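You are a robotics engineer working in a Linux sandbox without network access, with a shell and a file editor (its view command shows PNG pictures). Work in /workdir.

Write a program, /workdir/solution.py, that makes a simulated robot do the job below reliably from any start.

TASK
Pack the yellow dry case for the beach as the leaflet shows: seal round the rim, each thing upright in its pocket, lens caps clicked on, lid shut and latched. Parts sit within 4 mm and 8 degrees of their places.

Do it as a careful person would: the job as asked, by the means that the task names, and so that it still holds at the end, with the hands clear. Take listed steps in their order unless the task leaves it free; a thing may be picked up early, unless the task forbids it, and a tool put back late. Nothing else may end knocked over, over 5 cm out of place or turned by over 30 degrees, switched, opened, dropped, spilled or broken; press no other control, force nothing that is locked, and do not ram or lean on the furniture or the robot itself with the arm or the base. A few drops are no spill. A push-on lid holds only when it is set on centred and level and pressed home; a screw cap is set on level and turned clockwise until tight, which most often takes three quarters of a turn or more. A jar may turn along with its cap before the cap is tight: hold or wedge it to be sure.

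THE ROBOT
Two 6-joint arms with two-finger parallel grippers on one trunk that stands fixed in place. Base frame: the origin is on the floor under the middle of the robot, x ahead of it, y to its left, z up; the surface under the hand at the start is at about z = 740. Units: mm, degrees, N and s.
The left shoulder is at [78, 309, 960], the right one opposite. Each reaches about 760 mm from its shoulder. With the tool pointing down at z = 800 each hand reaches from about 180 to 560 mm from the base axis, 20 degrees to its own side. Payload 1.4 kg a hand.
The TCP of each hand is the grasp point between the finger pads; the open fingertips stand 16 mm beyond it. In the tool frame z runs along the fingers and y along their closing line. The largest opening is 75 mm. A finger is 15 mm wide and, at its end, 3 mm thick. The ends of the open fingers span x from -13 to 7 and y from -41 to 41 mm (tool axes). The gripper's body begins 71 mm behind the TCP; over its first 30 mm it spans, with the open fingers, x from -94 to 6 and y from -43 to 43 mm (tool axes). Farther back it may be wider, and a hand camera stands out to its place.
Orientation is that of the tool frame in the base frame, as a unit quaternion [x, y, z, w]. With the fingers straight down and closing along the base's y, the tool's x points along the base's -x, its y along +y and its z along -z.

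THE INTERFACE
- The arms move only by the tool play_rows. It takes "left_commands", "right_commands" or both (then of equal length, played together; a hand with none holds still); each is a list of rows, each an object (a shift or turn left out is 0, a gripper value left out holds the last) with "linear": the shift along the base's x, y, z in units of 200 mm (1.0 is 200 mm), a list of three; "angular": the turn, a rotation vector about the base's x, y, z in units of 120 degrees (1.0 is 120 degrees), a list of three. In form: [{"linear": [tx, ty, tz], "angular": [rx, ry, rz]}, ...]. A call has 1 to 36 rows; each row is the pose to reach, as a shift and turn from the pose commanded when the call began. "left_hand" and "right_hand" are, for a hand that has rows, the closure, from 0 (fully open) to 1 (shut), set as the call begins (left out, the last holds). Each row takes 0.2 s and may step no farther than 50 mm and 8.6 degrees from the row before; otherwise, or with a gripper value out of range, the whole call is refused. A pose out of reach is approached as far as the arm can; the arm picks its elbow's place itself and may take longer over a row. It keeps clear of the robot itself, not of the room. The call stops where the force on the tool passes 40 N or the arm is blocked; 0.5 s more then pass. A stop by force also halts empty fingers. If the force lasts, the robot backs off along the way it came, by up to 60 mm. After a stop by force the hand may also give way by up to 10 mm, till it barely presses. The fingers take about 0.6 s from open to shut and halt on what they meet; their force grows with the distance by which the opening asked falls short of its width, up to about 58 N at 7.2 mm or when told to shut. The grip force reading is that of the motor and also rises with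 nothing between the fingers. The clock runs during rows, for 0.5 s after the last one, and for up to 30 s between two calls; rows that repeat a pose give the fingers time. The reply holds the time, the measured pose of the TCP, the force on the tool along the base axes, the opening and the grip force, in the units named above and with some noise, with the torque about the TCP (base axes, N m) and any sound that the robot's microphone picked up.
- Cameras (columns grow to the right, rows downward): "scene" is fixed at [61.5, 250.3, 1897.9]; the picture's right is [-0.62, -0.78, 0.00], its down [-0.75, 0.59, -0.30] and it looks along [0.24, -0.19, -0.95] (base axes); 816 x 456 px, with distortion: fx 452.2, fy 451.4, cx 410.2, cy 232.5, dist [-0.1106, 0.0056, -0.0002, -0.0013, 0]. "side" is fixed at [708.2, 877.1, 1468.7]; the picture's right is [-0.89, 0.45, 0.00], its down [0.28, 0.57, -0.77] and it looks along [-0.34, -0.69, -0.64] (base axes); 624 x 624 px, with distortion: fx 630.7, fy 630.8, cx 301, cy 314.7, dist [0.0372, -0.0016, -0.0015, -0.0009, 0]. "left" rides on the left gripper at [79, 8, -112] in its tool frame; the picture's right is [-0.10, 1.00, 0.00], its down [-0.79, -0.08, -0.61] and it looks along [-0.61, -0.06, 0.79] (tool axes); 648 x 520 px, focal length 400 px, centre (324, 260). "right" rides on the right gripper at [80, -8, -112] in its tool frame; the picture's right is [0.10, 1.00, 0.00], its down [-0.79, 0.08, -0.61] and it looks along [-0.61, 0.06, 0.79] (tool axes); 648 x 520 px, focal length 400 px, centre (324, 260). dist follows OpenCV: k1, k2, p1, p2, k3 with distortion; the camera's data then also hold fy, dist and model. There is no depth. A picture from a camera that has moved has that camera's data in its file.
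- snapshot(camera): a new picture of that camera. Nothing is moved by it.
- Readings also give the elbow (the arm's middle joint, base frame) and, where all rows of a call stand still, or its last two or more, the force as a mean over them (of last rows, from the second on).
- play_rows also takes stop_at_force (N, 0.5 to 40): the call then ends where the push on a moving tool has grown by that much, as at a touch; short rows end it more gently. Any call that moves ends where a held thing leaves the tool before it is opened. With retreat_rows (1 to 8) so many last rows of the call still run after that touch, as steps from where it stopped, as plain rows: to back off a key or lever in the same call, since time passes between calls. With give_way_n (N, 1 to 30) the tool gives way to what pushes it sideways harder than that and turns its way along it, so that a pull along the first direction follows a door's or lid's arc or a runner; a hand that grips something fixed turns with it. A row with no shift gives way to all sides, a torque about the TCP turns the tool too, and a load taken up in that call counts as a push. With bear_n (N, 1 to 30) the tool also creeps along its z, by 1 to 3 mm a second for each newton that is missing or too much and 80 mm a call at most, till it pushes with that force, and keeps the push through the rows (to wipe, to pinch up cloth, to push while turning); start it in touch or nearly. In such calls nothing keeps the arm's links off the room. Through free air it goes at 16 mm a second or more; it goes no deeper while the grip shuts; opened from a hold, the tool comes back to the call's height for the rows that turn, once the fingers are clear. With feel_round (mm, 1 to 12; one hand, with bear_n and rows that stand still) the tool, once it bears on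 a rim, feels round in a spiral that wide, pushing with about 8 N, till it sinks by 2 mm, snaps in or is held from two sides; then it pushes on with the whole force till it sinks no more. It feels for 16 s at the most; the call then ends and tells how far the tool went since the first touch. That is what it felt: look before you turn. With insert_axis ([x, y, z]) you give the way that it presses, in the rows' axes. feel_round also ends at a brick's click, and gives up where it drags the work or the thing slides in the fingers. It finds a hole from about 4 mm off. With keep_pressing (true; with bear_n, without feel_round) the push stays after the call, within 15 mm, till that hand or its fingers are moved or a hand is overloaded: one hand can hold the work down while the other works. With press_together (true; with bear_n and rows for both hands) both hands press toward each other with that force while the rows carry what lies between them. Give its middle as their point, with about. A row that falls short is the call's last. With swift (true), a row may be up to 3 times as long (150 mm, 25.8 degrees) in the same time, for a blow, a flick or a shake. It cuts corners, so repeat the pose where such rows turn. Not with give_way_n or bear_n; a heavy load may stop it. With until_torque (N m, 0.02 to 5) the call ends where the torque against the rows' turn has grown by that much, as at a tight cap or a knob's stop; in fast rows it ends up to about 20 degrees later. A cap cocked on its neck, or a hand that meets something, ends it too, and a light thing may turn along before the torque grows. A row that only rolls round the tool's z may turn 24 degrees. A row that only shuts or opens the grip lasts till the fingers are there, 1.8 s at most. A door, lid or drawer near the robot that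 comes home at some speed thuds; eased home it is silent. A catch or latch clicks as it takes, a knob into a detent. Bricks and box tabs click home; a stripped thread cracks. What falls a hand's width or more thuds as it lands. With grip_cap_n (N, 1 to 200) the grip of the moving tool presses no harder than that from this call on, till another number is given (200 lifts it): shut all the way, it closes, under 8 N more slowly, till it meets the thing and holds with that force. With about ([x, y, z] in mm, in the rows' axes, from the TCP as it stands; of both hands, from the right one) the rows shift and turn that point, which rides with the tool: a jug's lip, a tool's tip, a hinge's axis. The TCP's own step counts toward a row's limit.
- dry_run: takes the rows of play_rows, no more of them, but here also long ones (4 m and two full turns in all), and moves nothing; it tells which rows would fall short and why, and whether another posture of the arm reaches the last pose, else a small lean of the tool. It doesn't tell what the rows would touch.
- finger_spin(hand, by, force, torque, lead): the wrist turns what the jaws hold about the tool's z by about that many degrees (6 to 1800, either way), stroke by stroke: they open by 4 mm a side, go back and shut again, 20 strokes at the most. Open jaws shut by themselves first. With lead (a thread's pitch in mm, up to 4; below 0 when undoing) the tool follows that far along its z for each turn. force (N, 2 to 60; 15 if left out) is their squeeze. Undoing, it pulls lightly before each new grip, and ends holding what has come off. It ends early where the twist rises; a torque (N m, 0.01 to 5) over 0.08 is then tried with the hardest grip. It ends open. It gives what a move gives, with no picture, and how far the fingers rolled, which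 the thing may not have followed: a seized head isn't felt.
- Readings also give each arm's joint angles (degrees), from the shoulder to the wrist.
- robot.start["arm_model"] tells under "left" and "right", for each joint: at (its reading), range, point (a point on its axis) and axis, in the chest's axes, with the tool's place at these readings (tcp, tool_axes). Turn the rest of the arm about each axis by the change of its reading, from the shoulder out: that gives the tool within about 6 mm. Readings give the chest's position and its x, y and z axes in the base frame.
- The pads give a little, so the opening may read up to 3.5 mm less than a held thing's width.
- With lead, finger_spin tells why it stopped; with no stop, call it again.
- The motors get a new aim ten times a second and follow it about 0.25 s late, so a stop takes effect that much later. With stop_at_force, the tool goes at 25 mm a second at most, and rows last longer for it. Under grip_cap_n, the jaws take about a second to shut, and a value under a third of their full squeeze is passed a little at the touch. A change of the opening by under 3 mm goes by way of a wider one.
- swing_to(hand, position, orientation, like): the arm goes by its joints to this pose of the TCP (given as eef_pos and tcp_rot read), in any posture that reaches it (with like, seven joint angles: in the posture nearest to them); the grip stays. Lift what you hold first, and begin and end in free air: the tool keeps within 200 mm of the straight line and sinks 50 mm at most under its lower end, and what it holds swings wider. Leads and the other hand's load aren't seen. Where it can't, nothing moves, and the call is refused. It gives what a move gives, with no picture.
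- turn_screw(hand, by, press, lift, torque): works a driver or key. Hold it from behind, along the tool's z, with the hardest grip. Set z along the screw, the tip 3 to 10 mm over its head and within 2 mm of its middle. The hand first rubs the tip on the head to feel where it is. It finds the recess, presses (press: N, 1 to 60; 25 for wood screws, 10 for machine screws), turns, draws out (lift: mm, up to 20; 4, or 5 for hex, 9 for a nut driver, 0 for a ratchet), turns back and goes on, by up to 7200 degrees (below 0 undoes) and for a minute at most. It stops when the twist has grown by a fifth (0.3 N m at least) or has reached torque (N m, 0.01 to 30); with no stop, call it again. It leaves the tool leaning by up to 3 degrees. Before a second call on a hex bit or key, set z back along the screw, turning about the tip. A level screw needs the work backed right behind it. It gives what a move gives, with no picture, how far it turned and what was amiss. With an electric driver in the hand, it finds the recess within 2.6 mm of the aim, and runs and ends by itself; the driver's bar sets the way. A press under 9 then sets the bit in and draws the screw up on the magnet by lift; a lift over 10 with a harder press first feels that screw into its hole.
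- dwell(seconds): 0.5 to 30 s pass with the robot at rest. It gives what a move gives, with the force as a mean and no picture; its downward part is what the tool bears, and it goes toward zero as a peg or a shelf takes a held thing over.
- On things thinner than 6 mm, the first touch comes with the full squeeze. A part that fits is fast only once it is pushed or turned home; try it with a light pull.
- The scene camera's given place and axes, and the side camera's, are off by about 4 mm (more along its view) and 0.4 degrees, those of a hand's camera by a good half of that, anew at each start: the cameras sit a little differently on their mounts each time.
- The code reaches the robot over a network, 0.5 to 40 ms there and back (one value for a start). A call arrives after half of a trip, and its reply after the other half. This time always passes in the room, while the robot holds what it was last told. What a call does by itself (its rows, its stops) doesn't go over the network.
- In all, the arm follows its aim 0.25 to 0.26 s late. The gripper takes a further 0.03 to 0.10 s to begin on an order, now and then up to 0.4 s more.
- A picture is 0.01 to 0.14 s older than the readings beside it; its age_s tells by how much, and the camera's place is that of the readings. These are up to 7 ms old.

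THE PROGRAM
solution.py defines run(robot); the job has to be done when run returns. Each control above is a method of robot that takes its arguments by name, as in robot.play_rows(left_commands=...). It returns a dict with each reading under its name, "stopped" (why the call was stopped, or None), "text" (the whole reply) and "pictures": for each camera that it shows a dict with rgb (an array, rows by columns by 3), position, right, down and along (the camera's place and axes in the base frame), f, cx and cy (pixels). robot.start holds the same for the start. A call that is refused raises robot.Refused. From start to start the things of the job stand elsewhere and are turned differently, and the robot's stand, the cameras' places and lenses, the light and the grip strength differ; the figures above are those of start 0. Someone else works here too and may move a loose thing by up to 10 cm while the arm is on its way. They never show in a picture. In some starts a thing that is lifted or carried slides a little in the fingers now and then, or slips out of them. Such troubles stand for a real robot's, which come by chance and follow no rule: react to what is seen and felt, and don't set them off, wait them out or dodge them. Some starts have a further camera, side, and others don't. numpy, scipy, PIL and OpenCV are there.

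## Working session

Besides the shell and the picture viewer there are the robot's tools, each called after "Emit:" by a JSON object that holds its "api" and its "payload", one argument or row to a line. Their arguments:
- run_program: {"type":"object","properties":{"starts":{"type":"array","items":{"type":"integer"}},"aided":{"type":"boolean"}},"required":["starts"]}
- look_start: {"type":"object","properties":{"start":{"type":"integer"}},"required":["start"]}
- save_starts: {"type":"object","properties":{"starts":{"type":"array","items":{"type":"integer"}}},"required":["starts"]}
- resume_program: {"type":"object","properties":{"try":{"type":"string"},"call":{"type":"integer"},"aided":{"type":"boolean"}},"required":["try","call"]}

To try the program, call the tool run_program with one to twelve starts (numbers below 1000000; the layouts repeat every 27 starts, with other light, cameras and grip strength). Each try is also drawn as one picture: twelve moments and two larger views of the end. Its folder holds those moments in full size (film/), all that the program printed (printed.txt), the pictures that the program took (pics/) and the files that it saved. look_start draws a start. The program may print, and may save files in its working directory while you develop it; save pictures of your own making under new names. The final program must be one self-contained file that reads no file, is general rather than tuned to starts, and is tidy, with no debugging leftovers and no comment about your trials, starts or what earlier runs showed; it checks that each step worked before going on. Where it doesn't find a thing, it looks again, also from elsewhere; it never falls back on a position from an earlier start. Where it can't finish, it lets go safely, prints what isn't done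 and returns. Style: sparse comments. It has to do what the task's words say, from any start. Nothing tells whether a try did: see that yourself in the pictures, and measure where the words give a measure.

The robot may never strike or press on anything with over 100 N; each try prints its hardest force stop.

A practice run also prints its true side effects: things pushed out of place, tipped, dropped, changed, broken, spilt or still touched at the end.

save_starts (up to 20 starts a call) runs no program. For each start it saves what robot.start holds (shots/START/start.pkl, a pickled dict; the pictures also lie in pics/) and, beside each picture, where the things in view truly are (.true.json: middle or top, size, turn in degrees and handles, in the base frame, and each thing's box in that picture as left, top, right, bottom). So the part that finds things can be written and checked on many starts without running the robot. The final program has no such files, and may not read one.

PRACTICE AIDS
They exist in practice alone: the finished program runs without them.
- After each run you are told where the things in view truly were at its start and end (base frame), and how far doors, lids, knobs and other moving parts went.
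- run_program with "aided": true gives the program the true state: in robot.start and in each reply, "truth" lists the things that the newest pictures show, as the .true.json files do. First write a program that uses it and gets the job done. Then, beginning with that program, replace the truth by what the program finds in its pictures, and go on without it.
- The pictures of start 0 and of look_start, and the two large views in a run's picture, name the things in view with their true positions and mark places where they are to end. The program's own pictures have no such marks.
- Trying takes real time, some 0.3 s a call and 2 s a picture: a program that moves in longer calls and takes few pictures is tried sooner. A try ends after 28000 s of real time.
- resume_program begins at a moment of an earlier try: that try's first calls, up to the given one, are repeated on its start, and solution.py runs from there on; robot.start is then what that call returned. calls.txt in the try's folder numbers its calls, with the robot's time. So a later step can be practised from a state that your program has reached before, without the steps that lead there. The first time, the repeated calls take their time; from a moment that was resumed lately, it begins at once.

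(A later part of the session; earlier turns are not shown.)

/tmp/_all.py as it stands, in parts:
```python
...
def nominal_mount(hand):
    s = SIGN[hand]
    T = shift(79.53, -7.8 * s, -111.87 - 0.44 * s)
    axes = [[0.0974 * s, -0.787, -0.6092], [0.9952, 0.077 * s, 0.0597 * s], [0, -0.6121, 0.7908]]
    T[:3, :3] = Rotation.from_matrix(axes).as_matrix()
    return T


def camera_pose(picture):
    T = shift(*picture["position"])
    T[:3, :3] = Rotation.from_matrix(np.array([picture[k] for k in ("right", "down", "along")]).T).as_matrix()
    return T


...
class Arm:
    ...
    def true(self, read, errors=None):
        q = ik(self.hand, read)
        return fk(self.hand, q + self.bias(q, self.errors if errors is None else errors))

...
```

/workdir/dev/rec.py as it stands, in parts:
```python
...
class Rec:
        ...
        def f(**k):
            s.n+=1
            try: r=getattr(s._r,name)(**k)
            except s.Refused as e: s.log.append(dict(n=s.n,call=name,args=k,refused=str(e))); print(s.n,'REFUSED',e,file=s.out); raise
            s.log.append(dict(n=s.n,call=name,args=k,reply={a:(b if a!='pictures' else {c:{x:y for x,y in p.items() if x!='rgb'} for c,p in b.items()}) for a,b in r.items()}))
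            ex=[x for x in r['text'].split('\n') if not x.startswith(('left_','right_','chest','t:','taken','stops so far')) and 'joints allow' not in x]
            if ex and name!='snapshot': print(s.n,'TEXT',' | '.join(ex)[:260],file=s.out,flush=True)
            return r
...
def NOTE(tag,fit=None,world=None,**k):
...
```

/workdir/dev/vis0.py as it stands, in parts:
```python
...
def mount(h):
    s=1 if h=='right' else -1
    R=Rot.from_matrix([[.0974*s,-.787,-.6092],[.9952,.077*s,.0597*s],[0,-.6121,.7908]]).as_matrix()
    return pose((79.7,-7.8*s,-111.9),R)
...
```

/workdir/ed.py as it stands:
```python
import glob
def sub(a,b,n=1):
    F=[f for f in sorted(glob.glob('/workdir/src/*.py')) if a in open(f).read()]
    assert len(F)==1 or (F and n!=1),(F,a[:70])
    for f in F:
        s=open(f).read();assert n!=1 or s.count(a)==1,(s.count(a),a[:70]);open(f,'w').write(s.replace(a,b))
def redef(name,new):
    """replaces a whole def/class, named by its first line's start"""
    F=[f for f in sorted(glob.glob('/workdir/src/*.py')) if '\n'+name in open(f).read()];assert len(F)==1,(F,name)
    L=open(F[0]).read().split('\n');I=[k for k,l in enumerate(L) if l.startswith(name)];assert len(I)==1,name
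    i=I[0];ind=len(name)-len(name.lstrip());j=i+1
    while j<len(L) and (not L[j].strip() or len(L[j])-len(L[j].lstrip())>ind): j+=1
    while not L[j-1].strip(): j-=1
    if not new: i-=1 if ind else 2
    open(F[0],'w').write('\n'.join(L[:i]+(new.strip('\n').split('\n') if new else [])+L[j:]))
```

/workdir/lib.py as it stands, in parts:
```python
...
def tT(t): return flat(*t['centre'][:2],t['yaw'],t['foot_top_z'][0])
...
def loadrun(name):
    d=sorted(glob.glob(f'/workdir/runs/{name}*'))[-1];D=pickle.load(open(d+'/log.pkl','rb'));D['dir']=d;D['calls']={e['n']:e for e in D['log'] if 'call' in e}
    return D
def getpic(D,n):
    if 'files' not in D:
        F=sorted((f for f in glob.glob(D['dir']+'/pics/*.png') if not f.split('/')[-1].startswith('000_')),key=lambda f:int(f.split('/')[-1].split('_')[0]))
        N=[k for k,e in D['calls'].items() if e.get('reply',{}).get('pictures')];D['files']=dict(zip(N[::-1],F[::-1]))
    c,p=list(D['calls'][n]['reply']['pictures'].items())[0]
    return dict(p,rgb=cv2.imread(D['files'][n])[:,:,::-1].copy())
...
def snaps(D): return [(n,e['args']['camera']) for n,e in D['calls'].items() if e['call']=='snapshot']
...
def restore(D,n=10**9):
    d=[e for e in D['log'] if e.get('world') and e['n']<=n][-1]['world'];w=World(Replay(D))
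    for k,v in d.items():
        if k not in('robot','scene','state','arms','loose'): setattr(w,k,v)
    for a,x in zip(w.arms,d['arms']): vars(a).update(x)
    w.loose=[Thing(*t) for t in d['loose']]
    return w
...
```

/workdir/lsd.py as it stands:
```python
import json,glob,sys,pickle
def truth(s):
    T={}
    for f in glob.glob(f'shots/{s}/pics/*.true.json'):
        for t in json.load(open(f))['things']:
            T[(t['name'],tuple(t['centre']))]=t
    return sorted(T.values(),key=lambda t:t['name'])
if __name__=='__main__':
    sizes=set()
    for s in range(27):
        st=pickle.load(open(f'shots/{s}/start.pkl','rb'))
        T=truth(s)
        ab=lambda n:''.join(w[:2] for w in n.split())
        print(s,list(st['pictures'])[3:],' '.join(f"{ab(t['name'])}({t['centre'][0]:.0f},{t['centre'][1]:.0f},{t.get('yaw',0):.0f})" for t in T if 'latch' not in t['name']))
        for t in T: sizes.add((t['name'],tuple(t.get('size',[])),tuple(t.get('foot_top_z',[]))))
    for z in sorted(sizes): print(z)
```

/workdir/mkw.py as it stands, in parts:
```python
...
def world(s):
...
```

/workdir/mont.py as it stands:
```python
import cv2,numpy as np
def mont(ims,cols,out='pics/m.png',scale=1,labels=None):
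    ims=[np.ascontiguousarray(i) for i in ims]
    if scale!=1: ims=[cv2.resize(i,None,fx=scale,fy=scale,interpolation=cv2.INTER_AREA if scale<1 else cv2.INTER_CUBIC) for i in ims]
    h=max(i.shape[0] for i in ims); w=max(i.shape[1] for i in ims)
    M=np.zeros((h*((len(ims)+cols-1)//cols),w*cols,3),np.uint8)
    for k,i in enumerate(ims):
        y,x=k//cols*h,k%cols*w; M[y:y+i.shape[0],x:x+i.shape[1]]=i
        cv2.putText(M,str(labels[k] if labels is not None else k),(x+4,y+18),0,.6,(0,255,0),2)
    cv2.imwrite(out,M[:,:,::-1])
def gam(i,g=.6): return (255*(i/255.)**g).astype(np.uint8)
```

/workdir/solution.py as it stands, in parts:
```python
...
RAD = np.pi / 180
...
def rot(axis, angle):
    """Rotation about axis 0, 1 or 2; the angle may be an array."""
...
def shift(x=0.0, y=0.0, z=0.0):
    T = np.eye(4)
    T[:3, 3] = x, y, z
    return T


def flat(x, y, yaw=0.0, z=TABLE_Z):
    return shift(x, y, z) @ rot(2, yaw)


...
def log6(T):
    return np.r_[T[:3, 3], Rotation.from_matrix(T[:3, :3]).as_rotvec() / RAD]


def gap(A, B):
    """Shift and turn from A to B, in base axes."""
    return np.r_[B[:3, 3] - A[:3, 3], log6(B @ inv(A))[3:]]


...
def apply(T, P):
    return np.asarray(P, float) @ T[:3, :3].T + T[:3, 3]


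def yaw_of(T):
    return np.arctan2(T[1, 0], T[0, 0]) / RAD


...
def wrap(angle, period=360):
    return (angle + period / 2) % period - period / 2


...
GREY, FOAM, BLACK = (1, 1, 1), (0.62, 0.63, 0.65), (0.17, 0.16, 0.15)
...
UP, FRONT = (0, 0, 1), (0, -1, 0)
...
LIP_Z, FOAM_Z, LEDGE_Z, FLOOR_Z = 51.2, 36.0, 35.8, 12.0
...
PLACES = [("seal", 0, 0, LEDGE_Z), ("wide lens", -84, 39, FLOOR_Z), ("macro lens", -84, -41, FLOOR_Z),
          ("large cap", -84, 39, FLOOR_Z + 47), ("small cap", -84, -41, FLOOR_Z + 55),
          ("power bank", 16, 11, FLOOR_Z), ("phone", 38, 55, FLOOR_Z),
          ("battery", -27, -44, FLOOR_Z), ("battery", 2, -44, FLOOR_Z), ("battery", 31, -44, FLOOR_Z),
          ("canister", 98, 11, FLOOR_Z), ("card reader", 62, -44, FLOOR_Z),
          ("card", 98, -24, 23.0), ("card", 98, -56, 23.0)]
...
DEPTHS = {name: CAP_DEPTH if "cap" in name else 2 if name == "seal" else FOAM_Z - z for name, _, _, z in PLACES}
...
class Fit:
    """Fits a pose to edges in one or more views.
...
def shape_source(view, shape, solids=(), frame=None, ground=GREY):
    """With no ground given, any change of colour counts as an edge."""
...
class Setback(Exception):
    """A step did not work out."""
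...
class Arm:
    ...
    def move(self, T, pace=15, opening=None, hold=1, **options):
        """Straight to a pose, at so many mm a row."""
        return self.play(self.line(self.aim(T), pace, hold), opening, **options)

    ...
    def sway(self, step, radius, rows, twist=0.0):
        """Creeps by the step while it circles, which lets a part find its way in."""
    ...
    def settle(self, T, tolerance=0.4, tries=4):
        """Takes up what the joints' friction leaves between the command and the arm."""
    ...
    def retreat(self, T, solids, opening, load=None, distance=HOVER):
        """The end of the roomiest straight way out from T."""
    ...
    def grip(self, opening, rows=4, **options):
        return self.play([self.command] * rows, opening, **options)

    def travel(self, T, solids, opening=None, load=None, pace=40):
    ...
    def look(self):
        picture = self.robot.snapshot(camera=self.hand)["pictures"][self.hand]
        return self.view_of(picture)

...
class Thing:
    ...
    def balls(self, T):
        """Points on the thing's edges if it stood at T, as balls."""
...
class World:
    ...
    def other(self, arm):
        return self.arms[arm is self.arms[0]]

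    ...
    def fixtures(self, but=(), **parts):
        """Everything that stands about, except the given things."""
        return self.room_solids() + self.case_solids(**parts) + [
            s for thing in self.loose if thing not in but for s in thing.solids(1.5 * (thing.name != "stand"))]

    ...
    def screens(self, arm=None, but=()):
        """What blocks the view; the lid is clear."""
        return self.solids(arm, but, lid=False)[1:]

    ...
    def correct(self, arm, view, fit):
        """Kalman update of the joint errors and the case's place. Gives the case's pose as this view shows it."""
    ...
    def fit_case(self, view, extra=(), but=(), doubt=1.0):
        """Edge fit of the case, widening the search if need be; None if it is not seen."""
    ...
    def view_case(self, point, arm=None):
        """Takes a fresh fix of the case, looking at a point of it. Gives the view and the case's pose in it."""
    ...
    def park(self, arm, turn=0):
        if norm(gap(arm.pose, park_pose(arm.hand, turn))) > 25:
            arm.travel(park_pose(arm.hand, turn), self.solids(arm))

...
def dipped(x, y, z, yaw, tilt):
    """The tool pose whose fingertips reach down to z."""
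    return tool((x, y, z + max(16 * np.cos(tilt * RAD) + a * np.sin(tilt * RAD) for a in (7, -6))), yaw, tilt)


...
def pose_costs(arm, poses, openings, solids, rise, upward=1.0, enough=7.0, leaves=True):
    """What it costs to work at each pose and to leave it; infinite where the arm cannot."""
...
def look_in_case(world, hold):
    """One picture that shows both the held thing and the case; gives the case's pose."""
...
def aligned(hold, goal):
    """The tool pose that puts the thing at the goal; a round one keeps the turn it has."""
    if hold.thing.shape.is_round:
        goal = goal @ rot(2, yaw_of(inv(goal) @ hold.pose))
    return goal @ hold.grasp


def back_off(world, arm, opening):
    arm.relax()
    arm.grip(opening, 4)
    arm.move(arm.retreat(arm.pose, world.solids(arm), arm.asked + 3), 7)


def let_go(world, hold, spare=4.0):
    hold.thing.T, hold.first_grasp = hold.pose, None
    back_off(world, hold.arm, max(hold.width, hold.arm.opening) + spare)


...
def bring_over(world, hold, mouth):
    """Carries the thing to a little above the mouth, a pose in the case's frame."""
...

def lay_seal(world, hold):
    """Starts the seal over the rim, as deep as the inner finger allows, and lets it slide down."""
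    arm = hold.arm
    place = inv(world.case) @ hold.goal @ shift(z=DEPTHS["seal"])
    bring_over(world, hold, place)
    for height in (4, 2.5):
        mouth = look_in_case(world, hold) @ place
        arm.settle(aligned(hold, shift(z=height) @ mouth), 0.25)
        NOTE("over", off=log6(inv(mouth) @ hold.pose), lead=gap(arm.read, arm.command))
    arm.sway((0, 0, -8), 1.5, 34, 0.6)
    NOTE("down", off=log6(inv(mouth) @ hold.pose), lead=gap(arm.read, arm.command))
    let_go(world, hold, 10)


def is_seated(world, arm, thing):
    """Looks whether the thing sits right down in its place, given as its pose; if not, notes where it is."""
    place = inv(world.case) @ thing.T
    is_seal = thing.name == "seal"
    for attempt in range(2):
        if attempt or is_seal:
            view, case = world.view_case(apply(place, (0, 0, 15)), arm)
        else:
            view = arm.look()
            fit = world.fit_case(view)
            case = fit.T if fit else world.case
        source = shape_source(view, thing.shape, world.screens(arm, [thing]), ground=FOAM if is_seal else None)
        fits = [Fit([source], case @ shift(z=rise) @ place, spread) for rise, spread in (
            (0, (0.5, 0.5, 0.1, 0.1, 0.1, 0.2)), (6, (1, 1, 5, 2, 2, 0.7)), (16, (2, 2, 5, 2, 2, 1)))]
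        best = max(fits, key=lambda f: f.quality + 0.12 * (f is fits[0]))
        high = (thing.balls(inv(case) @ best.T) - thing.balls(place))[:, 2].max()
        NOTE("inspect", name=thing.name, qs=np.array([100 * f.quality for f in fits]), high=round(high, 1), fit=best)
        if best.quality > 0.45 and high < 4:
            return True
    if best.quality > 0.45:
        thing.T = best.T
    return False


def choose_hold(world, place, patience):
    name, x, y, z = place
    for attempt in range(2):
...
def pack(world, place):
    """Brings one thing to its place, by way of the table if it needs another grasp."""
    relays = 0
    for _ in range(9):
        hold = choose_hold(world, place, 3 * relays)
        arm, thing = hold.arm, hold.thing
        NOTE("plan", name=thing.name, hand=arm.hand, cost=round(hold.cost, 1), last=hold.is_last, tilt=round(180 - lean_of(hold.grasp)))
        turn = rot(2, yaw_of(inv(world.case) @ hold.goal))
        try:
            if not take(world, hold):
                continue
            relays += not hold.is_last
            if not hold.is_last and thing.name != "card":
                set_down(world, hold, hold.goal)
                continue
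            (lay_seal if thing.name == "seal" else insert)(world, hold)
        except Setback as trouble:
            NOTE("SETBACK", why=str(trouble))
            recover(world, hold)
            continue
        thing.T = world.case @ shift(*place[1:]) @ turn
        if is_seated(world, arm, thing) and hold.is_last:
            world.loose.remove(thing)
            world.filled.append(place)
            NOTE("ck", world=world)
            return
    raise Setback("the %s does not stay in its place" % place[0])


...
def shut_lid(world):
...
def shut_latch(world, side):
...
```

View /workdir/pics/m.png

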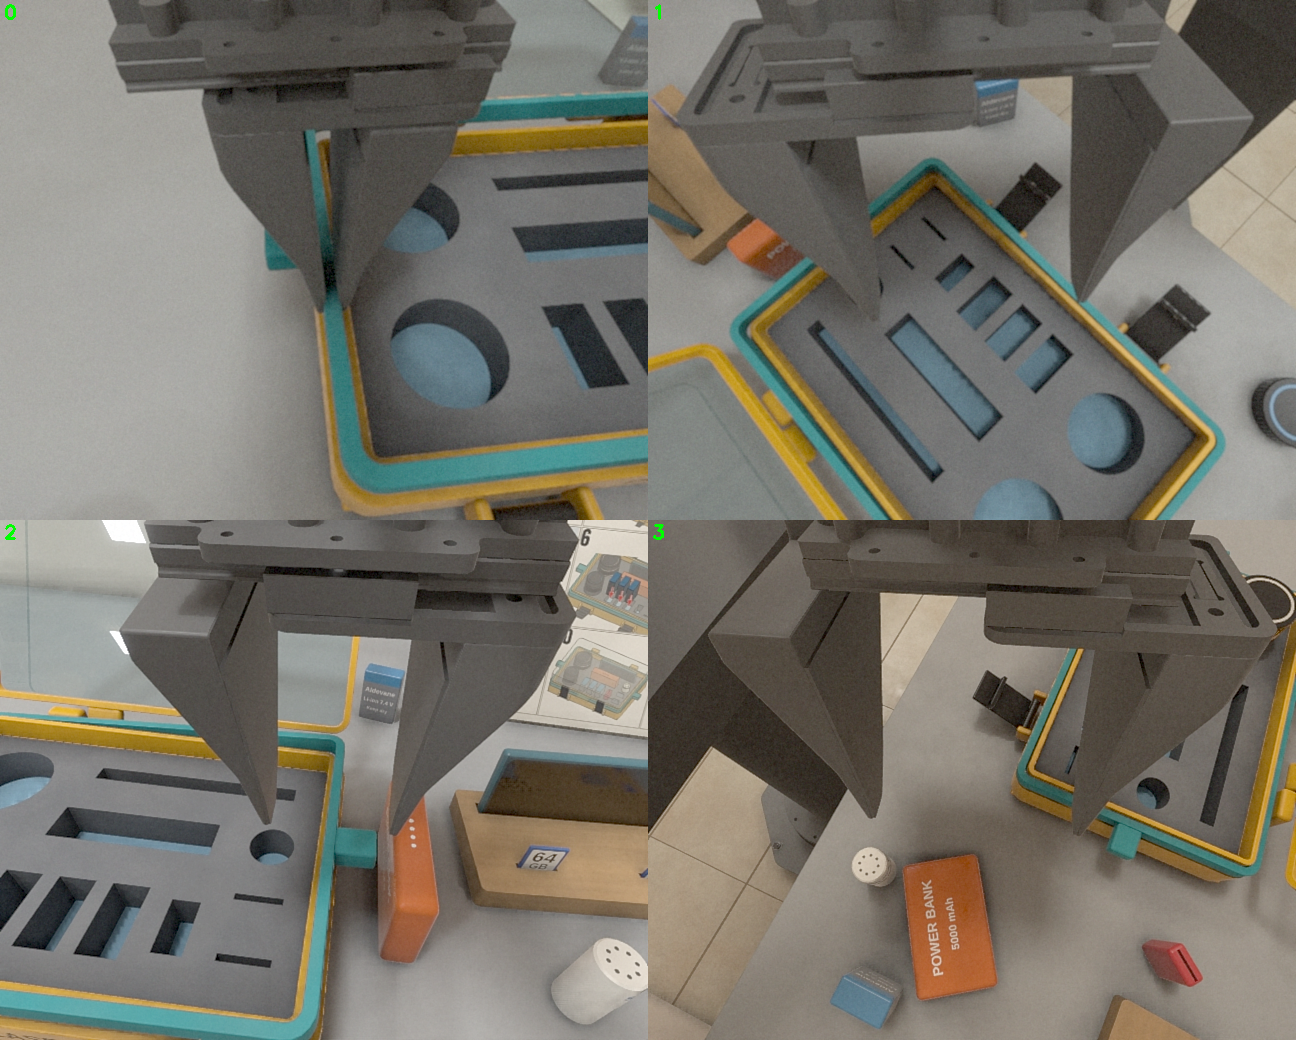

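```bash
cd /workdir && python3 - <<'E'
from ed import *
redef('def lay_seal','''
def lay_seal(world, hold):
    """Starts the seal over the rim, its far side first, as deep as the inner finger allows, and lets it slide down."""
    arm = hold.arm
    place = inv(world.case) @ hold.goal @ shift(z=DEPTHS["seal"])
    bring_over(world, hold, place)
    for height in (4, 2.5):
        mouth = look_in_case(world, hold) @ place
        arm.settle(aligned(hold, shift(z=height) @ mouth), 0.25)
        NOTE("over", off=log6(inv(mouth) @ hold.pose), lead=gap(arm.read, arm.command))
    hinge = np.cross(UP, gap(arm.pose, mouth)[:3])
    arm.sway((0, 0, -1, *hinge / norm(hinge)), 1.5, 22, 0.6)
    arm.sway((0, 0, -7), 1.5, 30, 0.7)
    NOTE("down", off=log6(inv(mouth) @ hold.pose), lead=gap(arm.read, arm.command))
    let_go(world, hold, 10)


def seat_seal(world, seal):
    """Takes the seal by the tab at its higher end and works that end down."""
    lies = inv(world.case) @ seal.T
    place = flat(0, 0, yaw_of(lies) - wrap(yaw_of(lies), 180), LEDGE_Z)
    solids = world.fixtures([seal]) + Thing("seal", world.case @ place).solids()[:4]
    end, yaw, tilt = np.mgrid[-150:151:300, 0:181:180, -30:46:5].reshape(3, -1)
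    grasps = np.array([dipped(x, 0, 4, *turn) for x, *turn in zip(end - 11 * np.sin(tilt * RAD) * np.cos(yaw * RAD), yaw, tilt)])
    costs = np.array([pose_costs(arm, world.case @ place @ grasps, np.full(len(grasps), 29), solids, 20)
                      for arm in world.arms]) + (tilt / 32) ** 2 - end * lies[2, 0]
    which, k = np.unravel_index(costs.argmin(), costs.shape)
    if not np.isfinite(costs.min()):
        raise Setback("no hand gets at the seal's tabs")
    arm, grasp = world.arms[which], grasps[k]
    NOTE("plan", name="tab", hand=arm.hand, end=end[k], tilt=tilt[k], lies=log6(inv(place) @ lies))
    world.park(world.other(arm))
    arm.travel(arm.retreat(seal.T @ grasp, world.solids(arm), 29), world.solids(arm), 29)
    view = arm.look()
    fit = world.fit_case(view)
    case = world.correct(arm, view, fit) if fit else world.case
    arm.move(case @ lies @ grasp, 7)
    arm.settle(case @ lies @ grasp, 0.8, 2)
    arm.grip(13, 5)
    home = case @ place @ grasp
    high = gap(home, arm.pose)[2]
    arm.settle(shift(z=high) @ home, 0.4, 2)
    arm.sway((0, 0, -high - 4), 2, 35, 0.5)
    NOTE("down", off=gap(home, arm.pose), lead=gap(arm.read, arm.command))
    back_off(world, arm, 29)
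''')
redef('def is_seated','''
def is_seated(world, arm, thing, place):
    """Looks whether the thing sits right down in its place, a pose in the case's frame, and notes where it is."""
    is_seal = thing.name == "seal"
    play, allowed = ((0.5, 0.5, 0.1, 0.1, 0.1, 0.2), 3) if is_seal else ((0.7, 0.7, 0.5, 1.5, 1.5, 0.7), 10)
    thing.T = world.case @ place
    for attempt in range(2):
        if attempt or is_seal:
            view, case = world.view_case(apply(place, (0, 0, 15)), arm)
        else:
            view = arm.look()
            fit = world.fit_case(view)
            case = fit.T if fit else world.case
        source = shape_source(view, thing.shape, world.screens(arm, [thing]), ground=FOAM if is_seal else None)
        fits = [Fit([source], case @ shift(z=rise) @ place, spread) for rise, spread in (
            (0, play), (6, (1, 1, 5, 2, 2, 0.7)), (16, (2, 2, 5, 2, 2, 1)))]
        best = max(fits, key=lambda f: f.quality + 0.12 * (f is fits[0]))
        high = (thing.balls(inv(case) @ best.T) - thing.balls(place))[:, 2].max()
        NOTE("inspect", name=thing.name, qs=np.array([100 * f.quality for f in fits]), high=round(high, 1), fit=best)
        if best.quality > 0.45 and high < allowed:
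            return True
    if best.quality > 0.45:
        thing.T = world.case @ inv(case) @ best.T
    return False
''')
sub('''        turn = rot(2, yaw_of(inv(world.case) @ hold.goal))
''','''        seat = flat(*place[1:3], yaw_of(inv(world.case) @ hold.goal), place[3])
''')
sub('''        thing.T = world.case @ shift(*place[1:]) @ turn
        if is_seated(world, arm, thing) and hold.is_last:
''','''        is_home = is_seated(world, arm, thing, seat)
        for _ in range(3 * (thing.name == "seal")):
            if not is_home:
                seat_seal(world, thing)
                is_home = is_seated(world, arm, thing, seat)
        if is_home and hold.is_last:
''')
E
cat > dev/skip.py <<'E'

def finish(world):
    for place in PLACES:
        if place not in world.filled:
            try: pack(world, place)
            except Setback as t:
                NOTE("SKIP",why=str(t)); print("SKIP",t)
                if 'lens' in place[0]: return
    shut_lid(world)
    for side in (-1, 1):
        shut_latch(world, side)
    print("done")
E
cat src/*.py dev/rec.py dev/skip.py > solution.py; python3 -c "import solution"
cat > g.sh <<'E'
#!/bin/bash
# g.sh RUN : the unusual lines of each start
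for d in /workdir/runs/$1*; do echo "== $(basename $d)"; awk '
/ plan /{ if(p!="" && ($1-n>33 || odd)) print p" ["$1-n"]" buf; p=$0; n=$1; buf=""; odd=($0~/last=False|name=tab/); next}
/SETBACK|SLID|SKIP|moved|elsewhere|REFUSED|Error|latch angle|found/ || (/TEXT/ && !/heard: (snap|click)$/){ if(p=="") print; else {buf=buf"\n    "substr($0,1,130); odd=1}}
/cpu/{print p buf; print}' $d/o.txt | cut -c1-150; done
E
chmod +x g.sh
```

```text
(no output)
```

Emit:
{"api": "run_program", "payload": {
  "starts": [1,3,4,5],
  "aided": true
}}

```text
start 1: the program ran to its end; ended at 1270 s after 656 calls; force stops 0; side effects: dc phone on the floor; picture: runs/016_start1/film.png
truly, at the start (base frame, mm): dry case middle [517.0, 50.0, 766.0], turned -90.0 degrees; wide lens middle [369.0, 388.0, 767.0], turned -86.0 degrees; macro lens middle [386.0, 308.0, 771.0], turned -125.0 degrees; spare phone middle [604.0, -253.0, 779.0], turned -87.0 degrees; camera card middle [552.0, -215.0, 762.0], turned -87.0 degrees; camera card middle [556.0, -295.0, 762.0], turned -87.0 degrees; orange power bank middle [533.0, -126.0, 769.0], turned -180.0 degrees; spare battery middle [395.0, -397.0, 766.0], turned 116.0 degrees; spare battery middle [341.0, -105.0, 766.0], turned 61.0 degrees; spare battery middle [736.0, -115.0, 766.0], turned -14.0 degrees; pocket card reader middle [342.0, -255.0, 763.0], turned -151.0 degrees; silica gel canister middle [479.0, -221.0, 763.0], turned 0.0 degrees; case seal middle [657.0, 388.0, 746.0], turned -159.0 degrees; large lens cap middle [422.0, 619.0, 746.0], turned -66.0 degrees; small lens cap middle [369.0, 222.0, 746.0], turned 103.0 degrees; left dry case latch middle [392.0, 118.0, 769.0], turned to 65.0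 degrees (shut 0.0, open 65.0)
truly, at the end (base frame, mm): dry case middle [506.0, 50.0, 766.0], turned -93.0 degrees; wide lens middle [550.0, 131.0, 779.0], turned 1.0 degrees; macro lens middle [470.0, 137.0, 783.0], turned 142.0 degrees; spare phone middle [-137.0, -285.0, 33.0], turned -10.0 degrees; camera card middle [447.0, -45.0, 779.0], turned -93.0 degrees; camera card middle [479.0, -46.0, 779.0], turned -93.0 degrees; orange power bank middle [517.0, 33.0, 781.0], turned -92.0 degrees; spare battery middle [464.0, 51.0, 778.0], turned -93.0 degrees; spare battery middle [464.0, 79.0, 778.0], turned 88.0 degrees; spare battery middle [462.0, 21.0, 778.0], turned -93.0 degrees; pocket card reader middle [460.0, -10.0, 775.0], turned -93.0 degrees; silica gel canister middle [513.0, -48.0, 775.0], turned -79.0 degrees; case seal middle [506.0, 49.0, 782.0], turned 87.0 degrees; large lens cap middle [550.0, 131.0, 806.0], turned 67.0 degrees; small lens cap middle [470.0, 137.0, 814.0], turned 174.0 degrees; left dry case latch middle [405.0, 123.0, 787.0], turned to 0.0 degrees (shut 0.0, open 65.0)
truly, parts that move: left dry case latch turns from 0 (shut) to 65 (open) degrees: 65 at the start, -0 to 65 on the way, 0 at the end; right dry case latch turns from 0 (shut) to 65 (open) degrees: 65 at the start, -0 to 65 on the way, 0 at the end; dry case lid turns from 0 (shut) to 122 (open) degrees: 122 at the start, -0 to 122 on the way, -0 at the end
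SKIP the right arm was stopped on its way: out of reach
done

start 3: the program ran to its end; ended at 366 s after 149 calls; force stops 0; side effects: none; picture: runs/016_start3/film.png
truly, at the start (base frame, mm): dry case middle [557.0, 212.0, 766.0], turned -44.0 degrees; wide lens middle [330.0, 779.0, 767.0], turned -23.0 degrees; macro lens middle [348.0, 440.0, 771.0], turned -178.0 degrees; spare phone middle [553.0, -142.0, 779.0], turned -109.0 degrees; camera card middle [519.0, -88.0, 762.0], turned -109.0 degrees; camera card middle [493.0, -163.0, 762.0], turned -109.0 degrees; orange power bank middle [395.0, -224.0, 769.0], turned 3.0 degrees; spare battery middle [407.0, -47.0, 766.0], turned 21.0 degrees; spare battery middle [342.0, -284.0, 766.0], turned -133.0 degrees; spare battery middle [547.0, -13.0, 766.0], turned 110.0 degrees; pocket card reader middle [283.0, 270.0, 763.0], turned -45.0 degrees; silica gel canister middle [404.0, -133.0, 763.0], turned -100.0 degrees; case seal middle [588.0, 638.0, 746.0], turned -52.0 degrees; large lens cap middle [342.0, 540.0, 746.0], turned -13.0 degrees; small lens cap middle [328.0, 357.0, 746.0], turned -47.0 degrees; left dry case latch middle [421.0, 169.0, 769.0], turned to 65.0 degrees (shut 0.0, open 65.0)
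truly, at the end (base frame, mm): dry case middle [557.0, 212.0, 766.0], turned -44.0 degrees; wide lens middle [330.0, 779.0, 767.0], turned -23.0 degrees; macro lens middle [348.0, 440.0, 771.0], turned -178.0 degrees; spare phone middle [553.0, -142.0, 779.0], turned -109.0 degrees; camera card middle [519.0, -88.0, 762.0], turned -109.0 degrees; camera card middle [493.0, -163.0, 762.0], turned -109.0 degrees; orange power bank middle [395.0, -224.0, 769.0], turned 3.0 degrees; spare battery middle [407.0, -47.0, 766.0], turned 21.0 degrees; spare battery middle [342.0, -284.0, 766.0], turned -133.0 degrees; spare battery middle [547.0, -13.0, 766.0], turned 110.0 degrees; pocket card reader middle [283.0, 270.0, 763.0], turned -45.0 degrees; silica gel canister middle [404.0, -133.0, 763.0], turned -100.0 degrees; case seal middle [557.0, 212.0, 782.0], turned -44.0 degrees; large lens cap middle [342.0, 540.0, 746.0], turned -13.0 degrees; small lens cap middle [328.0, 357.0, 746.0], turned -47.0 degrees; left dry case latch middle [421.0, 169.0, 769.0], turned to 65.0 degrees (shut 0.0, open 65.0)
truly, parts that move: left dry case latch turns from 0 (shut) to 65 (open) degrees: 65 at the start, 65 to 65 on the way, 65 at the end; right dry case latch turns from 0 (shut) to 65 (open) degrees: 65 at the start, 65 to 65 on the way, 65 at the end; dry case lid turns from 0 (shut) to 122 (open) degrees: 122 at the start, 122 to 122 on the way, 122 at the end
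SKIP the wide lens does not stay in its place

start 4: the program ran to its end; ended at 1022 s after 549 calls; force stops 0; side effects: none; picture: runs/016_start4/film.png
truly, at the start (base frame, mm): dry case middle [493.0, 154.0, 766.0], turned -93.0 degrees; wide lens middle [343.0, 633.0, 767.0], turned 171.0 degrees; macro lens middle [316.0, 413.0, 771.0], turned 95.0 degrees; spare phone middle [562.0, -166.0, 779.0], turned -87.0 degrees; camera card middle [510.0, -129.0, 762.0], turned -87.0 degrees; camera card middle [514.0, -209.0, 762.0], turned -87.0 degrees; orange power bank middle [388.0, -56.0, 769.0], turned -76.0 degrees; spare battery middle [320.0, 23.0, 766.0], turned -143.0 degrees; spare battery middle [524.0, -27.0, 766.0], turned -124.0 degrees; spare battery middle [588.0, -32.0, 766.0], turned -139.0 degrees; pocket card reader middle [417.0, -216.0, 763.0], turned 128.0 degrees; silica gel canister middle [451.0, -108.0, 763.0], turned 151.0 degrees; case seal middle [694.0, 514.0, 746.0], turned 43.0 degrees; large lens cap middle [453.0, 550.0, 746.0], turned 46.0 degrees; small lens cap middle [398.0, 347.0, 746.0], turned -106.0 degrees; right dry case latch middle [364.0, 92.0, 769.0], turned to 65.0 degrees (shut 0.0, open 65.0)
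truly, at the end (base frame, mm): dry case middle [492.0, 155.0, 766.0], turned -93.0 degrees; wide lens middle [536.0, 237.0, 779.0], turned -102.0 degrees; macro lens middle [456.0, 241.0, 783.0], turned 1.0 degrees; spare phone middle [547.0, 114.0, 785.0], turned -93.0 degrees; camera card middle [464.0, 58.0, 779.0], turned -93.0 degrees; camera card middle [431.0, 60.0, 779.0], turned -93.0 degrees; orange power bank middle [503.0, 139.0, 781.0], turned -93.0 degrees; spare battery middle [451.0, 184.0, 778.0], turned -93.0 degrees; spare battery middle [449.0, 154.0, 778.0], turned -93.0 degrees; spare battery middle [447.0, 126.0, 778.0], turned -93.0 degrees; pocket card reader middle [447.0, 94.0, 775.0], turned 88.0 degrees; silica gel canister middle [499.0, 57.0, 775.0], turned 177.0 degrees; case seal middle [493.0, 154.0, 782.0], turned 87.0 degrees; large lens cap middle [536.0, 237.0, 806.0], turned 42.0 degrees; small lens cap middle [456.0, 241.0, 814.0], turned -170.0 degrees; left dry case latch middle [391.0, 228.0, 787.0], turned to 0.0 degrees (shut 0.0, open 65.0)
truly, parts that move: right dry case latch turns from 0 (shut) to 65 (open) degrees: 65 at the start, -0 to 65 on the way, 0 at the end; left dry case latch turns from 0 (shut) to 65 (open) degrees: 65 at the start, -0 to 65 on the way, 0 at the end; dry case lid turns from 0 (shut) to 122 (open) degrees: 122 at the start, -0 to 122 on the way, -0 at the end
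SKIP no hand can bring the card to its place
done

start 5: the program ran to its end; ended at 1355 s after 713 calls; force stops 1, the hardest at 44 N; side effects: none; picture: runs/016_start5/film.png
truly, at the start (base frame, mm): dry case middle [468.0, 100.0, 766.0], turned -90.0 degrees; wide lens middle [309.0, 238.0, 767.0], turned 27.0 degrees; macro lens middle [340.0, 532.0, 771.0], turned 90.0 degrees; spare phone middle [601.0, -167.0, 779.0], turned -111.0 degrees; camera card middle [568.0, -112.0, 762.0], turned -111.0 degrees; camera card middle [540.0, -187.0, 762.0], turned -111.0 degrees; orange power bank middle [475.0, -132.0, 769.0], turned -83.0 degrees; spare battery middle [336.0, -274.0, 766.0], turned -139.0 degrees; spare battery middle [285.0, 158.0, 766.0], turned 92.0 degrees; spare battery middle [526.0, -341.0, 766.0], turned -147.0 degrees; pocket card reader middle [298.0, -180.0, 763.0], turned 179.0 degrees; silica gel canister middle [438.0, -273.0, 763.0], turned -104.0 degrees; case seal middle [571.0, 443.0, 746.0], turned 33.0 degrees; large lens cap middle [307.0, 633.0, 746.0], turned 161.0 degrees; small lens cap middle [302.0, -2.0, 746.0], turned -17.0 degrees; left dry case latch middle [342.0, 168.0, 769.0], turned to 65.0 degrees (shut 0.0, open 65.0)
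truly, at the end (base frame, mm): dry case middle [467.0, 101.0, 766.0], turned -90.0 degrees; wide lens middle [507.0, 183.0, 779.0], turned 73.0 degrees; macro lens middle [427.0, 185.0, 783.0], turned 1.0 degrees; spare phone middle [522.0, 63.0, 785.0], turned -90.0 degrees; camera card middle [411.0, 2.0, 779.0], turned -90.0 degrees; camera card middle [444.0, 4.0, 779.0], turned -90.0 degrees; orange power bank middle [475.0, -132.0, 769.0], turned -83.0 degrees; spare battery middle [424.0, 99.0, 778.0], turned -90.0 degrees; spare battery middle [423.0, 69.0, 778.0], turned 90.0 degrees; spare battery middle [425.0, 128.0, 778.0], turned -90.0 degrees; pocket card reader middle [425.0, 40.0, 775.0], turned 90.0 degrees; silica gel canister middle [479.0, 3.0, 775.0], turned 44.0 degrees; case seal middle [468.0, 100.0, 782.0], turned 90.0 degrees; large lens cap middle [507.0, 183.0, 806.0], turned -139.0 degrees; small lens cap middle [427.0, 185.0, 814.0], turned 28.0 degrees; left dry case latch middle [363.0, 169.0, 787.0], turned to 0.0 degrees (shut 0.0, open 65.0)
truly, parts that move: left dry case latch turns from 0 (shut) to 65 (open) degrees: 65 at the start, -0 to 65 on the way, 0 at the end; dry case lid turns from 0 (shut) to 122 (open) degrees: 122 at the start, -0 to 122 on the way, -0 at the end; right dry case latch turns from 0 (shut) to 65 (open) degrees: 65 at the start, -0 to 65 on the way, 0 at the end
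SKIP the power bank does not stay in its place
done
```

```bash
cd /workdir && ./g.sh 016
```

```text
== 016_start1
84 plan name=tab hand=right end=150 tilt=10 lies=[-1.3 3.6 16.3 0.4 -0.3 0.3] [16]
147 plan name=large cap hand=left cost=1.0 last=True tilt=10 [55]
225 plan name=power bank hand=right cost=2.3 last=True tilt=35 [40]
265 plan name=phone hand=right cost=8.3 last=True tilt=30 [12]
    270 SETBACK why=the fingers met something at the phone
277 plan name=phone hand=right cost=9.4 last=True tilt=30 [2]
    279 elsewhere d=[-0.7 -14. -2.2 -0.1 2.5 -1. ]
279 plan name=phone hand=right cost=10.8 last=True tilt=30 [104]
    291 case moved r=[-1.6 6.8 0.5 -0.1 0.1 -0.2]
    315 TEXT right hand out of reach, approached as far as the arm can: row 6 (row 6: the arm can't take that pose from this posture; 
    342 TEXT right hand out of reach, approached as far as the arm can: row 1 (row 1: the arm can't take that pose from this posture; 
    372 TEXT right hand out of reach, approached as far as the arm can: row 3 (row 3: the arm can't take that pose from this posture; 
    381 SETBACK why=the phone does not go in
    383 TEXT right hand out of reach, approached as far as the arm can: row 5 (row 5: joint 4 at its end (1 is at the shoulder); short
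    383 SKIP why=the right arm was stopped on its way: out of reach
383 plan name=battery hand=left cost=0.4 last=True tilt=10 [28]
    396 SLID name=battery q=0.72/91
    396 case moved r=[3.2 -17.9 -0.1 0. -0.2 -2.5]
411 plan name=battery hand=right cost=0.9 last=True tilt=20 [36]
    413 TEXT heard: thud, thud, thud, thud
447 plan name=battery hand=right cost=21.9 last=True tilt=65 [58]
553 plan name=card hand=right cost=0.2 last=True tilt=5 [2]
    555 elsewhere d=[12.8 8.4 0. 0.1 -1.2 -0.8]
607 plan name=lid hand=left end=0 yaw=90 tilts=[70. 40.] [15]
    617 TEXT stopped in row 8 (left hand): the held thing left the tool; the commanded pose is now the measured one
    620 TEXT heard: thud
638 plan name=latch hand=left end=0 yaw=90 tilts=[17.5 35. ]
656 cpu 99
== 016_start3
46 plan name=seal hand=left cost=1.5 last=True tilt=25 [34]
80 plan name=tab hand=left end=-150 tilt=5 lies=[2.9 3.4 16.1 0.3 -0. -0. ] [13]
142 plan name=wide lens hand=left cost=0.6 last=True tilt=15
    148 SKIP why=the wide lens does not stay in its place
149 cpu 40
== 016_start4
121 plan name=large cap hand=left cost=0.8 last=True tilt=5 [34]
306 plan name=canister hand=right cost=1.3 last=True tilt=25 [40]
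346 plan name=card reader hand=right cost=1.4 last=True tilt=25 [36]
449 plan name=lid hand=left end=88 yaw=90 tilts=[57.5 47.5] [14]
    461 SKIP why=no hand can bring the card to its place
497 plan name=lid hand=left end=0 yaw=90 tilts=[57.5 40. ] [19]
    511 TEXT heard: thud
531 plan name=latch hand=left end=0 yaw=90 tilts=[17.5 35. ]
549 cpu 95
== 016_start5
17 case moved r=[-57.8 19. 36.1 6.7 7.7 -2.5]
23 case moved r=[0.7 -4. 6.6 0.2 0.4 -0. ]
82 plan name=seal hand=left cost=0.9 last=True tilt=5 [31]
    94 case moved r=[0.7 27.8 0.1 -0.3 -0.3 1.3]
185 plan name=small cap hand=left cost=0.8 last=True tilt=5 [34]
266 plan name=power bank hand=left cost=0.9 last=True tilt=30 [6]
    272 SKIP why=the power bank does not stay in its place
272 plan name=phone hand=right cost=2.1 last=True tilt=40 [25]
    284 case moved r=[-6.2 -16.8 2.8 -0.3 0.2 -1. ]
    287 case moved r=[1.7 -7.3 0.1 -0.1 0.1 0.1]
324 plan name=battery hand=right cost=0.9 last=True tilt=15 [37]
    344 case moved r=[-6.1 4.8 3.6 0.1 0.2 0.1]
    345 TEXT stopped in row 3 (right hand): the force on the tool passed its limit at 44 N (the readings are from after the stop); the
361 plan name=battery hand=left cost=2.2 last=True tilt=25 [94]
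    374 case moved r=[7.9 23.2 0.5 -0. -0. 1.1]
    377 SLID name=battery q=0.88/118
455 plan name=canister hand=right cost=0.9 last=True tilt=5 [40]
    467 case moved r=[-1.4 -25.1 -1.4 0.1 -0.2 -1.2]
519 plan name=card hand=right cost=0.2 last=True tilt=5 [35]
558 plan name=card hand=right cost=0.3 last=True tilt=15 [101]
    581 SLID name=card q=0.95/32
    659 case moved r=[-0.8 26.9 0.9 -0.1 -0. 1.1]
659 plan name=lid hand=left end=0 yaw=90 tilts=[55. 37.5] [19]
    673 TEXT heard: thud
694 plan name=latch hand=left end=0 yaw=90 tilts=[17.5 35. ]
713 cpu 96
```

```bash
cd /workdir && awk '$1>=93 && $1<=108' runs/016_start3/o.txt | cut -c1-120; awk '$1>=219 && $1<=233' runs/016_start5/o.txt | cut -c1-120;  awk '$1<=35' runs/016_start5/o.txt | grep case | cut -c1-120; python3 - <<'E'
from lib import *
D=loadrun('016_start3');D2=loadrun('016_start5')
a=[n for n,c in snaps(D) if n>93][:2];b=[n for n,c in snaps(D2) if n>219][:1]+[17]
print(a,b)
mont([gam(getpic(D,n)['rgb'],1)[::-1,::-1] for n in a]+[gam(getpic(D2,n)['rgb'],1)[::-1,::-1] for n in b],2)
E
```

```text
93 case d=[-1. 1.1 0.1 0.2 0.1 0.1] q=0.84/633
93 inspect name=seal qs=[93.8 94.1 94.1] high=0.1 q=0.94/254
93 ck 
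93 plan name=wide lens hand=left cost=0.7 last=True tilt=15
96 spot name=wide lens radius=0 merit=1.14 q=0.42/203
98 spot name=wide lens radius=125 merit=1.13 q=0.40/94
100 spot name=wide lens radius=125 merit=1.36 q=0.66/166
100 plan name=wide lens hand=left cost=0.6 last=True tilt=15
102 spot name=wide lens radius=0 merit=1.15 q=0.45/200
104 spot name=wide lens radius=125 merit=1.11 q=0.38/95
106 spot name=wide lens radius=125 merit=1.38 q=0.67/167
106 plan name=wide lens hand=left cost=0.6 last=True tilt=15
108 spot name=wide lens radius=0 merit=1.19 q=0.49/197
219 case d=[0.1 -0.7 -0.1 -0. 0.2 -0.1] q=0.97/276
219 inspect name=small cap qs=[98.2 98.8 98.8] high=0.5 q=0.98/156
219 ck 
219 plan name=power bank hand=left cost=0.9 last=True tilt=30
221 spot name=power bank radius=0 merit=0
224 spot name=power bank radius=125 merit=1.91 q=0.96/87
224 spot name=card reader radius=0 merit=1.88 q=0.97/42
224 plan name=power bank hand=left cost=0.9 last=True tilt=30
227 spot name=power bank radius=0 merit=0
230 spot name=power bank radius=125 merit=1.91 q=0.96/88
230 spot name=card reader radius=0 merit=1.88 q=0.97/42
230 plan name=power bank hand=left cost=0.9 last=True tilt=30
233 spot name=power bank radius=0 merit=0
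6 case d=[4. -16.3 -4.5 -0.8 -0.7 2.7] q=0.97/590
8 case d=[4.6 -5. 4.7 0.6 -2.4 -0.2] q=0.93/679
10 case d=[0.1 -0.3 -0.2 -0.2 -0.2 -0.1] q=0.90/485
12 case d=[-0.6 -0.3 1.4 -0.2 0.2 -0.3] q=0.93/612
14 case d=[-0.5 1.1 -0.5 0.2 0. -0.1] q=0.96/603
17 case d=[-57.8 19. 36.1 6.7 7.7 -2.5] q=0.95/663
17 case moved r=[-57.8 19. 36.1 6.7 7.7 -2.5]
19 case d=[6. -3.7 9.4 2.1 0.2 0.2] q=0.94/619
21 case d=[-4. 2. 1.4 0.3 0.7 -1.2] q=0.15/589
23 case d=[0.7 -4. 6.6 0.2 0.4 -0. ] q=0.93/653
23 case moved r=[0.7 -4. 6.6 0.2 0.4 -0. ]
25 case d=[-2.7 0.2 2.9 -0.8 0.2 0. ] q=0.90/669
27 case d=[-2.7 0.8 1. -0.2 -0.1 0.3] q=0.93/639
[96, 98] [221, 17]
```

View /workdir/pics/m.png

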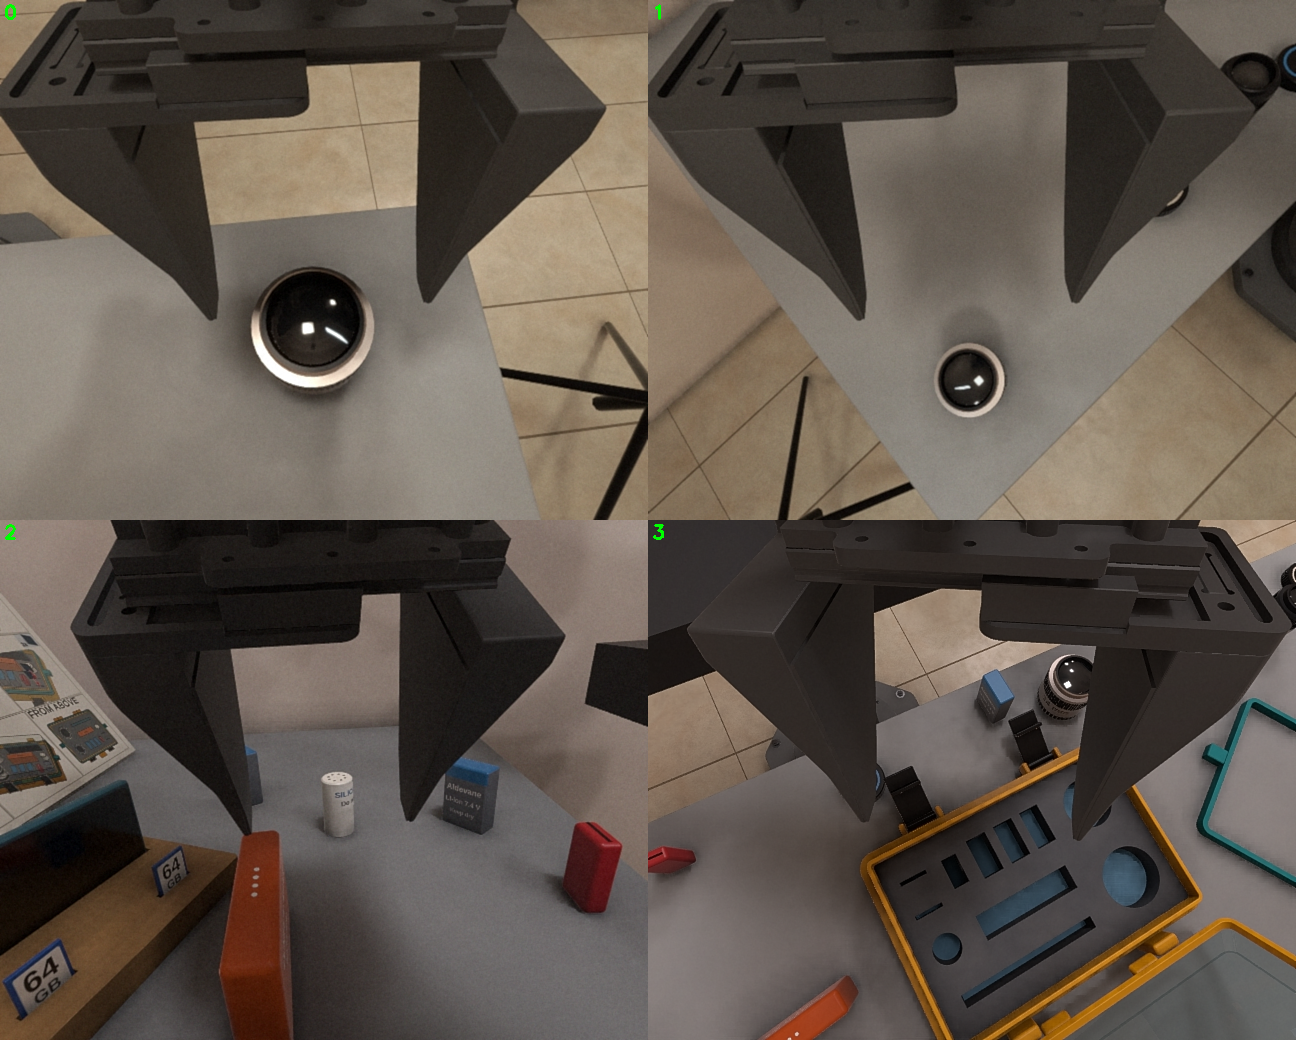

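```bash
cd /workdir && cat > je.py <<'E'
from lib import *
from scipy.optimize import least_squares
def obs(D):
    w=restore(D);out={0:[],1:[]};S=snaps(D)
    for e in D['log']:
        if e.get('tag')=='case' and e['marks']:
            n,c=[x for x in S if x[0]<=e['n']][-1];r=D['calls'][n]['reply'];p=r['pictures'][c]
            uv,o,ww=e['marks'][0];q=(ww*np.exp(-.5*o*o)).mean()
            tc=[t for t in r.get('truth',[]) if t['name']=='dry case']
            if q<.6 or len(o)<150 or not tc: continue
            out[int(c=='right')].append((n,camera_pose(p)@inv(nominal_mount(c)),inv(e['eye'])@e['T'],tT(tc[0]),len(o)))
    return w,out
if __name__=='__main__':
  for name in sys.argv[1:]:
    D=loadrun(name);w,O=obs(D)
    for k in (0,1):
        a=w.arms[k]
        f=lambda x:np.array([log6(inv(C)@a.true(R,x)@a.mount@S) for n,R,S,C,_ in O[k]])
        s=least_squares(lambda x:np.r_[(f(x)/[1,1,1,.2,.2,.2]).ravel(),(x[6:]-[0,.14,.2])/[.03,.08,.4]],np.zeros(9),loss='soft_l1')
        print(name,a.hand[0],len(O[k]),s.x,'rms',np.sqrt((f(s.x)**2).mean(0)),'est-',(a.errors-s.x)[:6].round(1))
E
python3 je.py 015_start0 016_start1 015_start2 016_start3 016_start4 016_start5 011_start14 009_start13
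```

```text
015_start0 l 41 [ 1.   -0.22 -0.74  0.   -1.08 -1.28  0.03  0.2   0.33] rms [0.97 0.97 0.99 0.1  0.13 0.13] est- [-0.2  0.1  0.   0.1 -0.   0.2]
015_start0 r 59 [-0.81  0.07 -2.21  0.87  0.09  3.94  0.04  0.32  0.93] rms [1.08 0.89 0.81 0.13 0.09 0.15] est- [-0.1 -0.1  2.  -0.   0.1  0.2]
016_start1 l 31 [ 1.77  1.59 -2.53  2.3  -3.03 -0.41 -0.02  0.14  0.6 ] rms [1.02 1.13 0.72 0.15 0.18 0.23] est- [-0.4 -0.7  1.3 -0.4 -0.  -0.2]
016_start1 r 37 [-0.67  2.92 -4.28  2.93  0.1  -0.54 -0.06  0.16  0.68] rms [1.88 1.9  1.27 0.14 0.24 0.25] est- [-0.1 -2.4  3.5 -1.4  0.   0.2]
015_start2 l 19 [-1.33 -3.37  1.9  -3.22  1.84  2.98  0.14  0.14  0.41] rms [2.66 1.72 0.64 0.28 0.32 0.22] est- [-0.1  3.3 -2.8  1.1  0.   1. ]
015_start2 r 5 [ 0.39  0.02 -0.56  0.33 -1.74  2.66 -0.    0.12  0.28] rms [1.6  1.63 0.88 0.2  0.19 0.12] est- [-0.7  0.8 -0.5  0.  -0.1  0.4]
016_start3 l 12 [ 0.56  2.95 -3.51  3.01 -0.56 -0.7  -0.09  0.15  0.33] rms [1.74 2.31 0.78 0.17 0.31 0.09] est- [ 1.1 -2.7  3.2 -0.7  0.1 -0.5]
016_start3 r 5 [-0.13 -0.55  0.53 -1.17  0.81 -2.58  0.01  0.14  0.2 ] rms [2.51 0.39 1.05 0.11 0.16 0.16] est- [ 1.   0.8 -1.3  0.4  0.3 -0.5]
016_start4 l 30 [ 0.2  -2.13  0.91 -2.11 -0.74 -0.93  0.07  0.23  0.24] rms [1.51 1.38 0.81 0.19 0.19 0.17] est- [-0.9  1.9 -2.   0.9 -0.  -0.1]
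016_start4 r 16 [ 0.06  2.6  -3.3   2.2  -2.03 -1.01 -0.06  0.12  0.6 ] rms [1.75 1.52 0.72 0.23 0.19 0.15] est- [-0.8 -2.2  2.8 -0.8  0.1 -0.1]
016_start5 l 27 [ 0.05  1.94 -2.9   2.01  0.55  2.92 -0.05  0.16  0.59] rms [1.61 1.87 0.68 0.14 0.2  0.11] est- [ 0.2 -1.9  2.  -0.7 -0.   0. ]
016_start5 r 33 [ -3.74   9.56 -11.7   12.22   2.6   -5.23  -0.17   0.17   3.1 ] rms [4.82 3.94 1.3  0.51 1.13 0.36] est- [ 2.7 -7.7 10.6 -3.2 -0.3  3.5]
011_start14 l 14 [-0.3   0.53 -1.29  0.08  0.82  0.56 -0.02  0.15  0.9 ] rms [1.01 0.7  0.3  0.07 0.06 0.11] est- [ 0.9 -0.5  0.5 -0.  -0.  -0.5]
011_start14 r 12 [ 0.74 -2.52  2.09 -3.34 -1.09  1.78  0.07  0.17  0.25] rms [1.16 0.49 0.46 0.14 0.09 0.09] est- [ 0.2  2.2 -2.7  1.4  0.1 -1.3]Traceback (most recent call last):
  File "/workdir/je.py", line 15, in <module>
    D=loadrun(name);w,O=obs(D)
                        ~~~^^^
  File "/workdir/je.py", line 4, in obs
    w=restore(D);out={0:[],1:[]};S=snaps(D)
  File "/workdir/lib.py", line 47, in restore
    d=[e for e in D['log'] if e.get('world') and e['n']<=n][-1]['world'];w=World(Replay(D))
      ~~~~~~~~~~~~~~~~~~~~~~~~~~~~~~~~~~~~~~~~~~~~~~~~~~~~~^^^^
IndexError: list index out of range
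```

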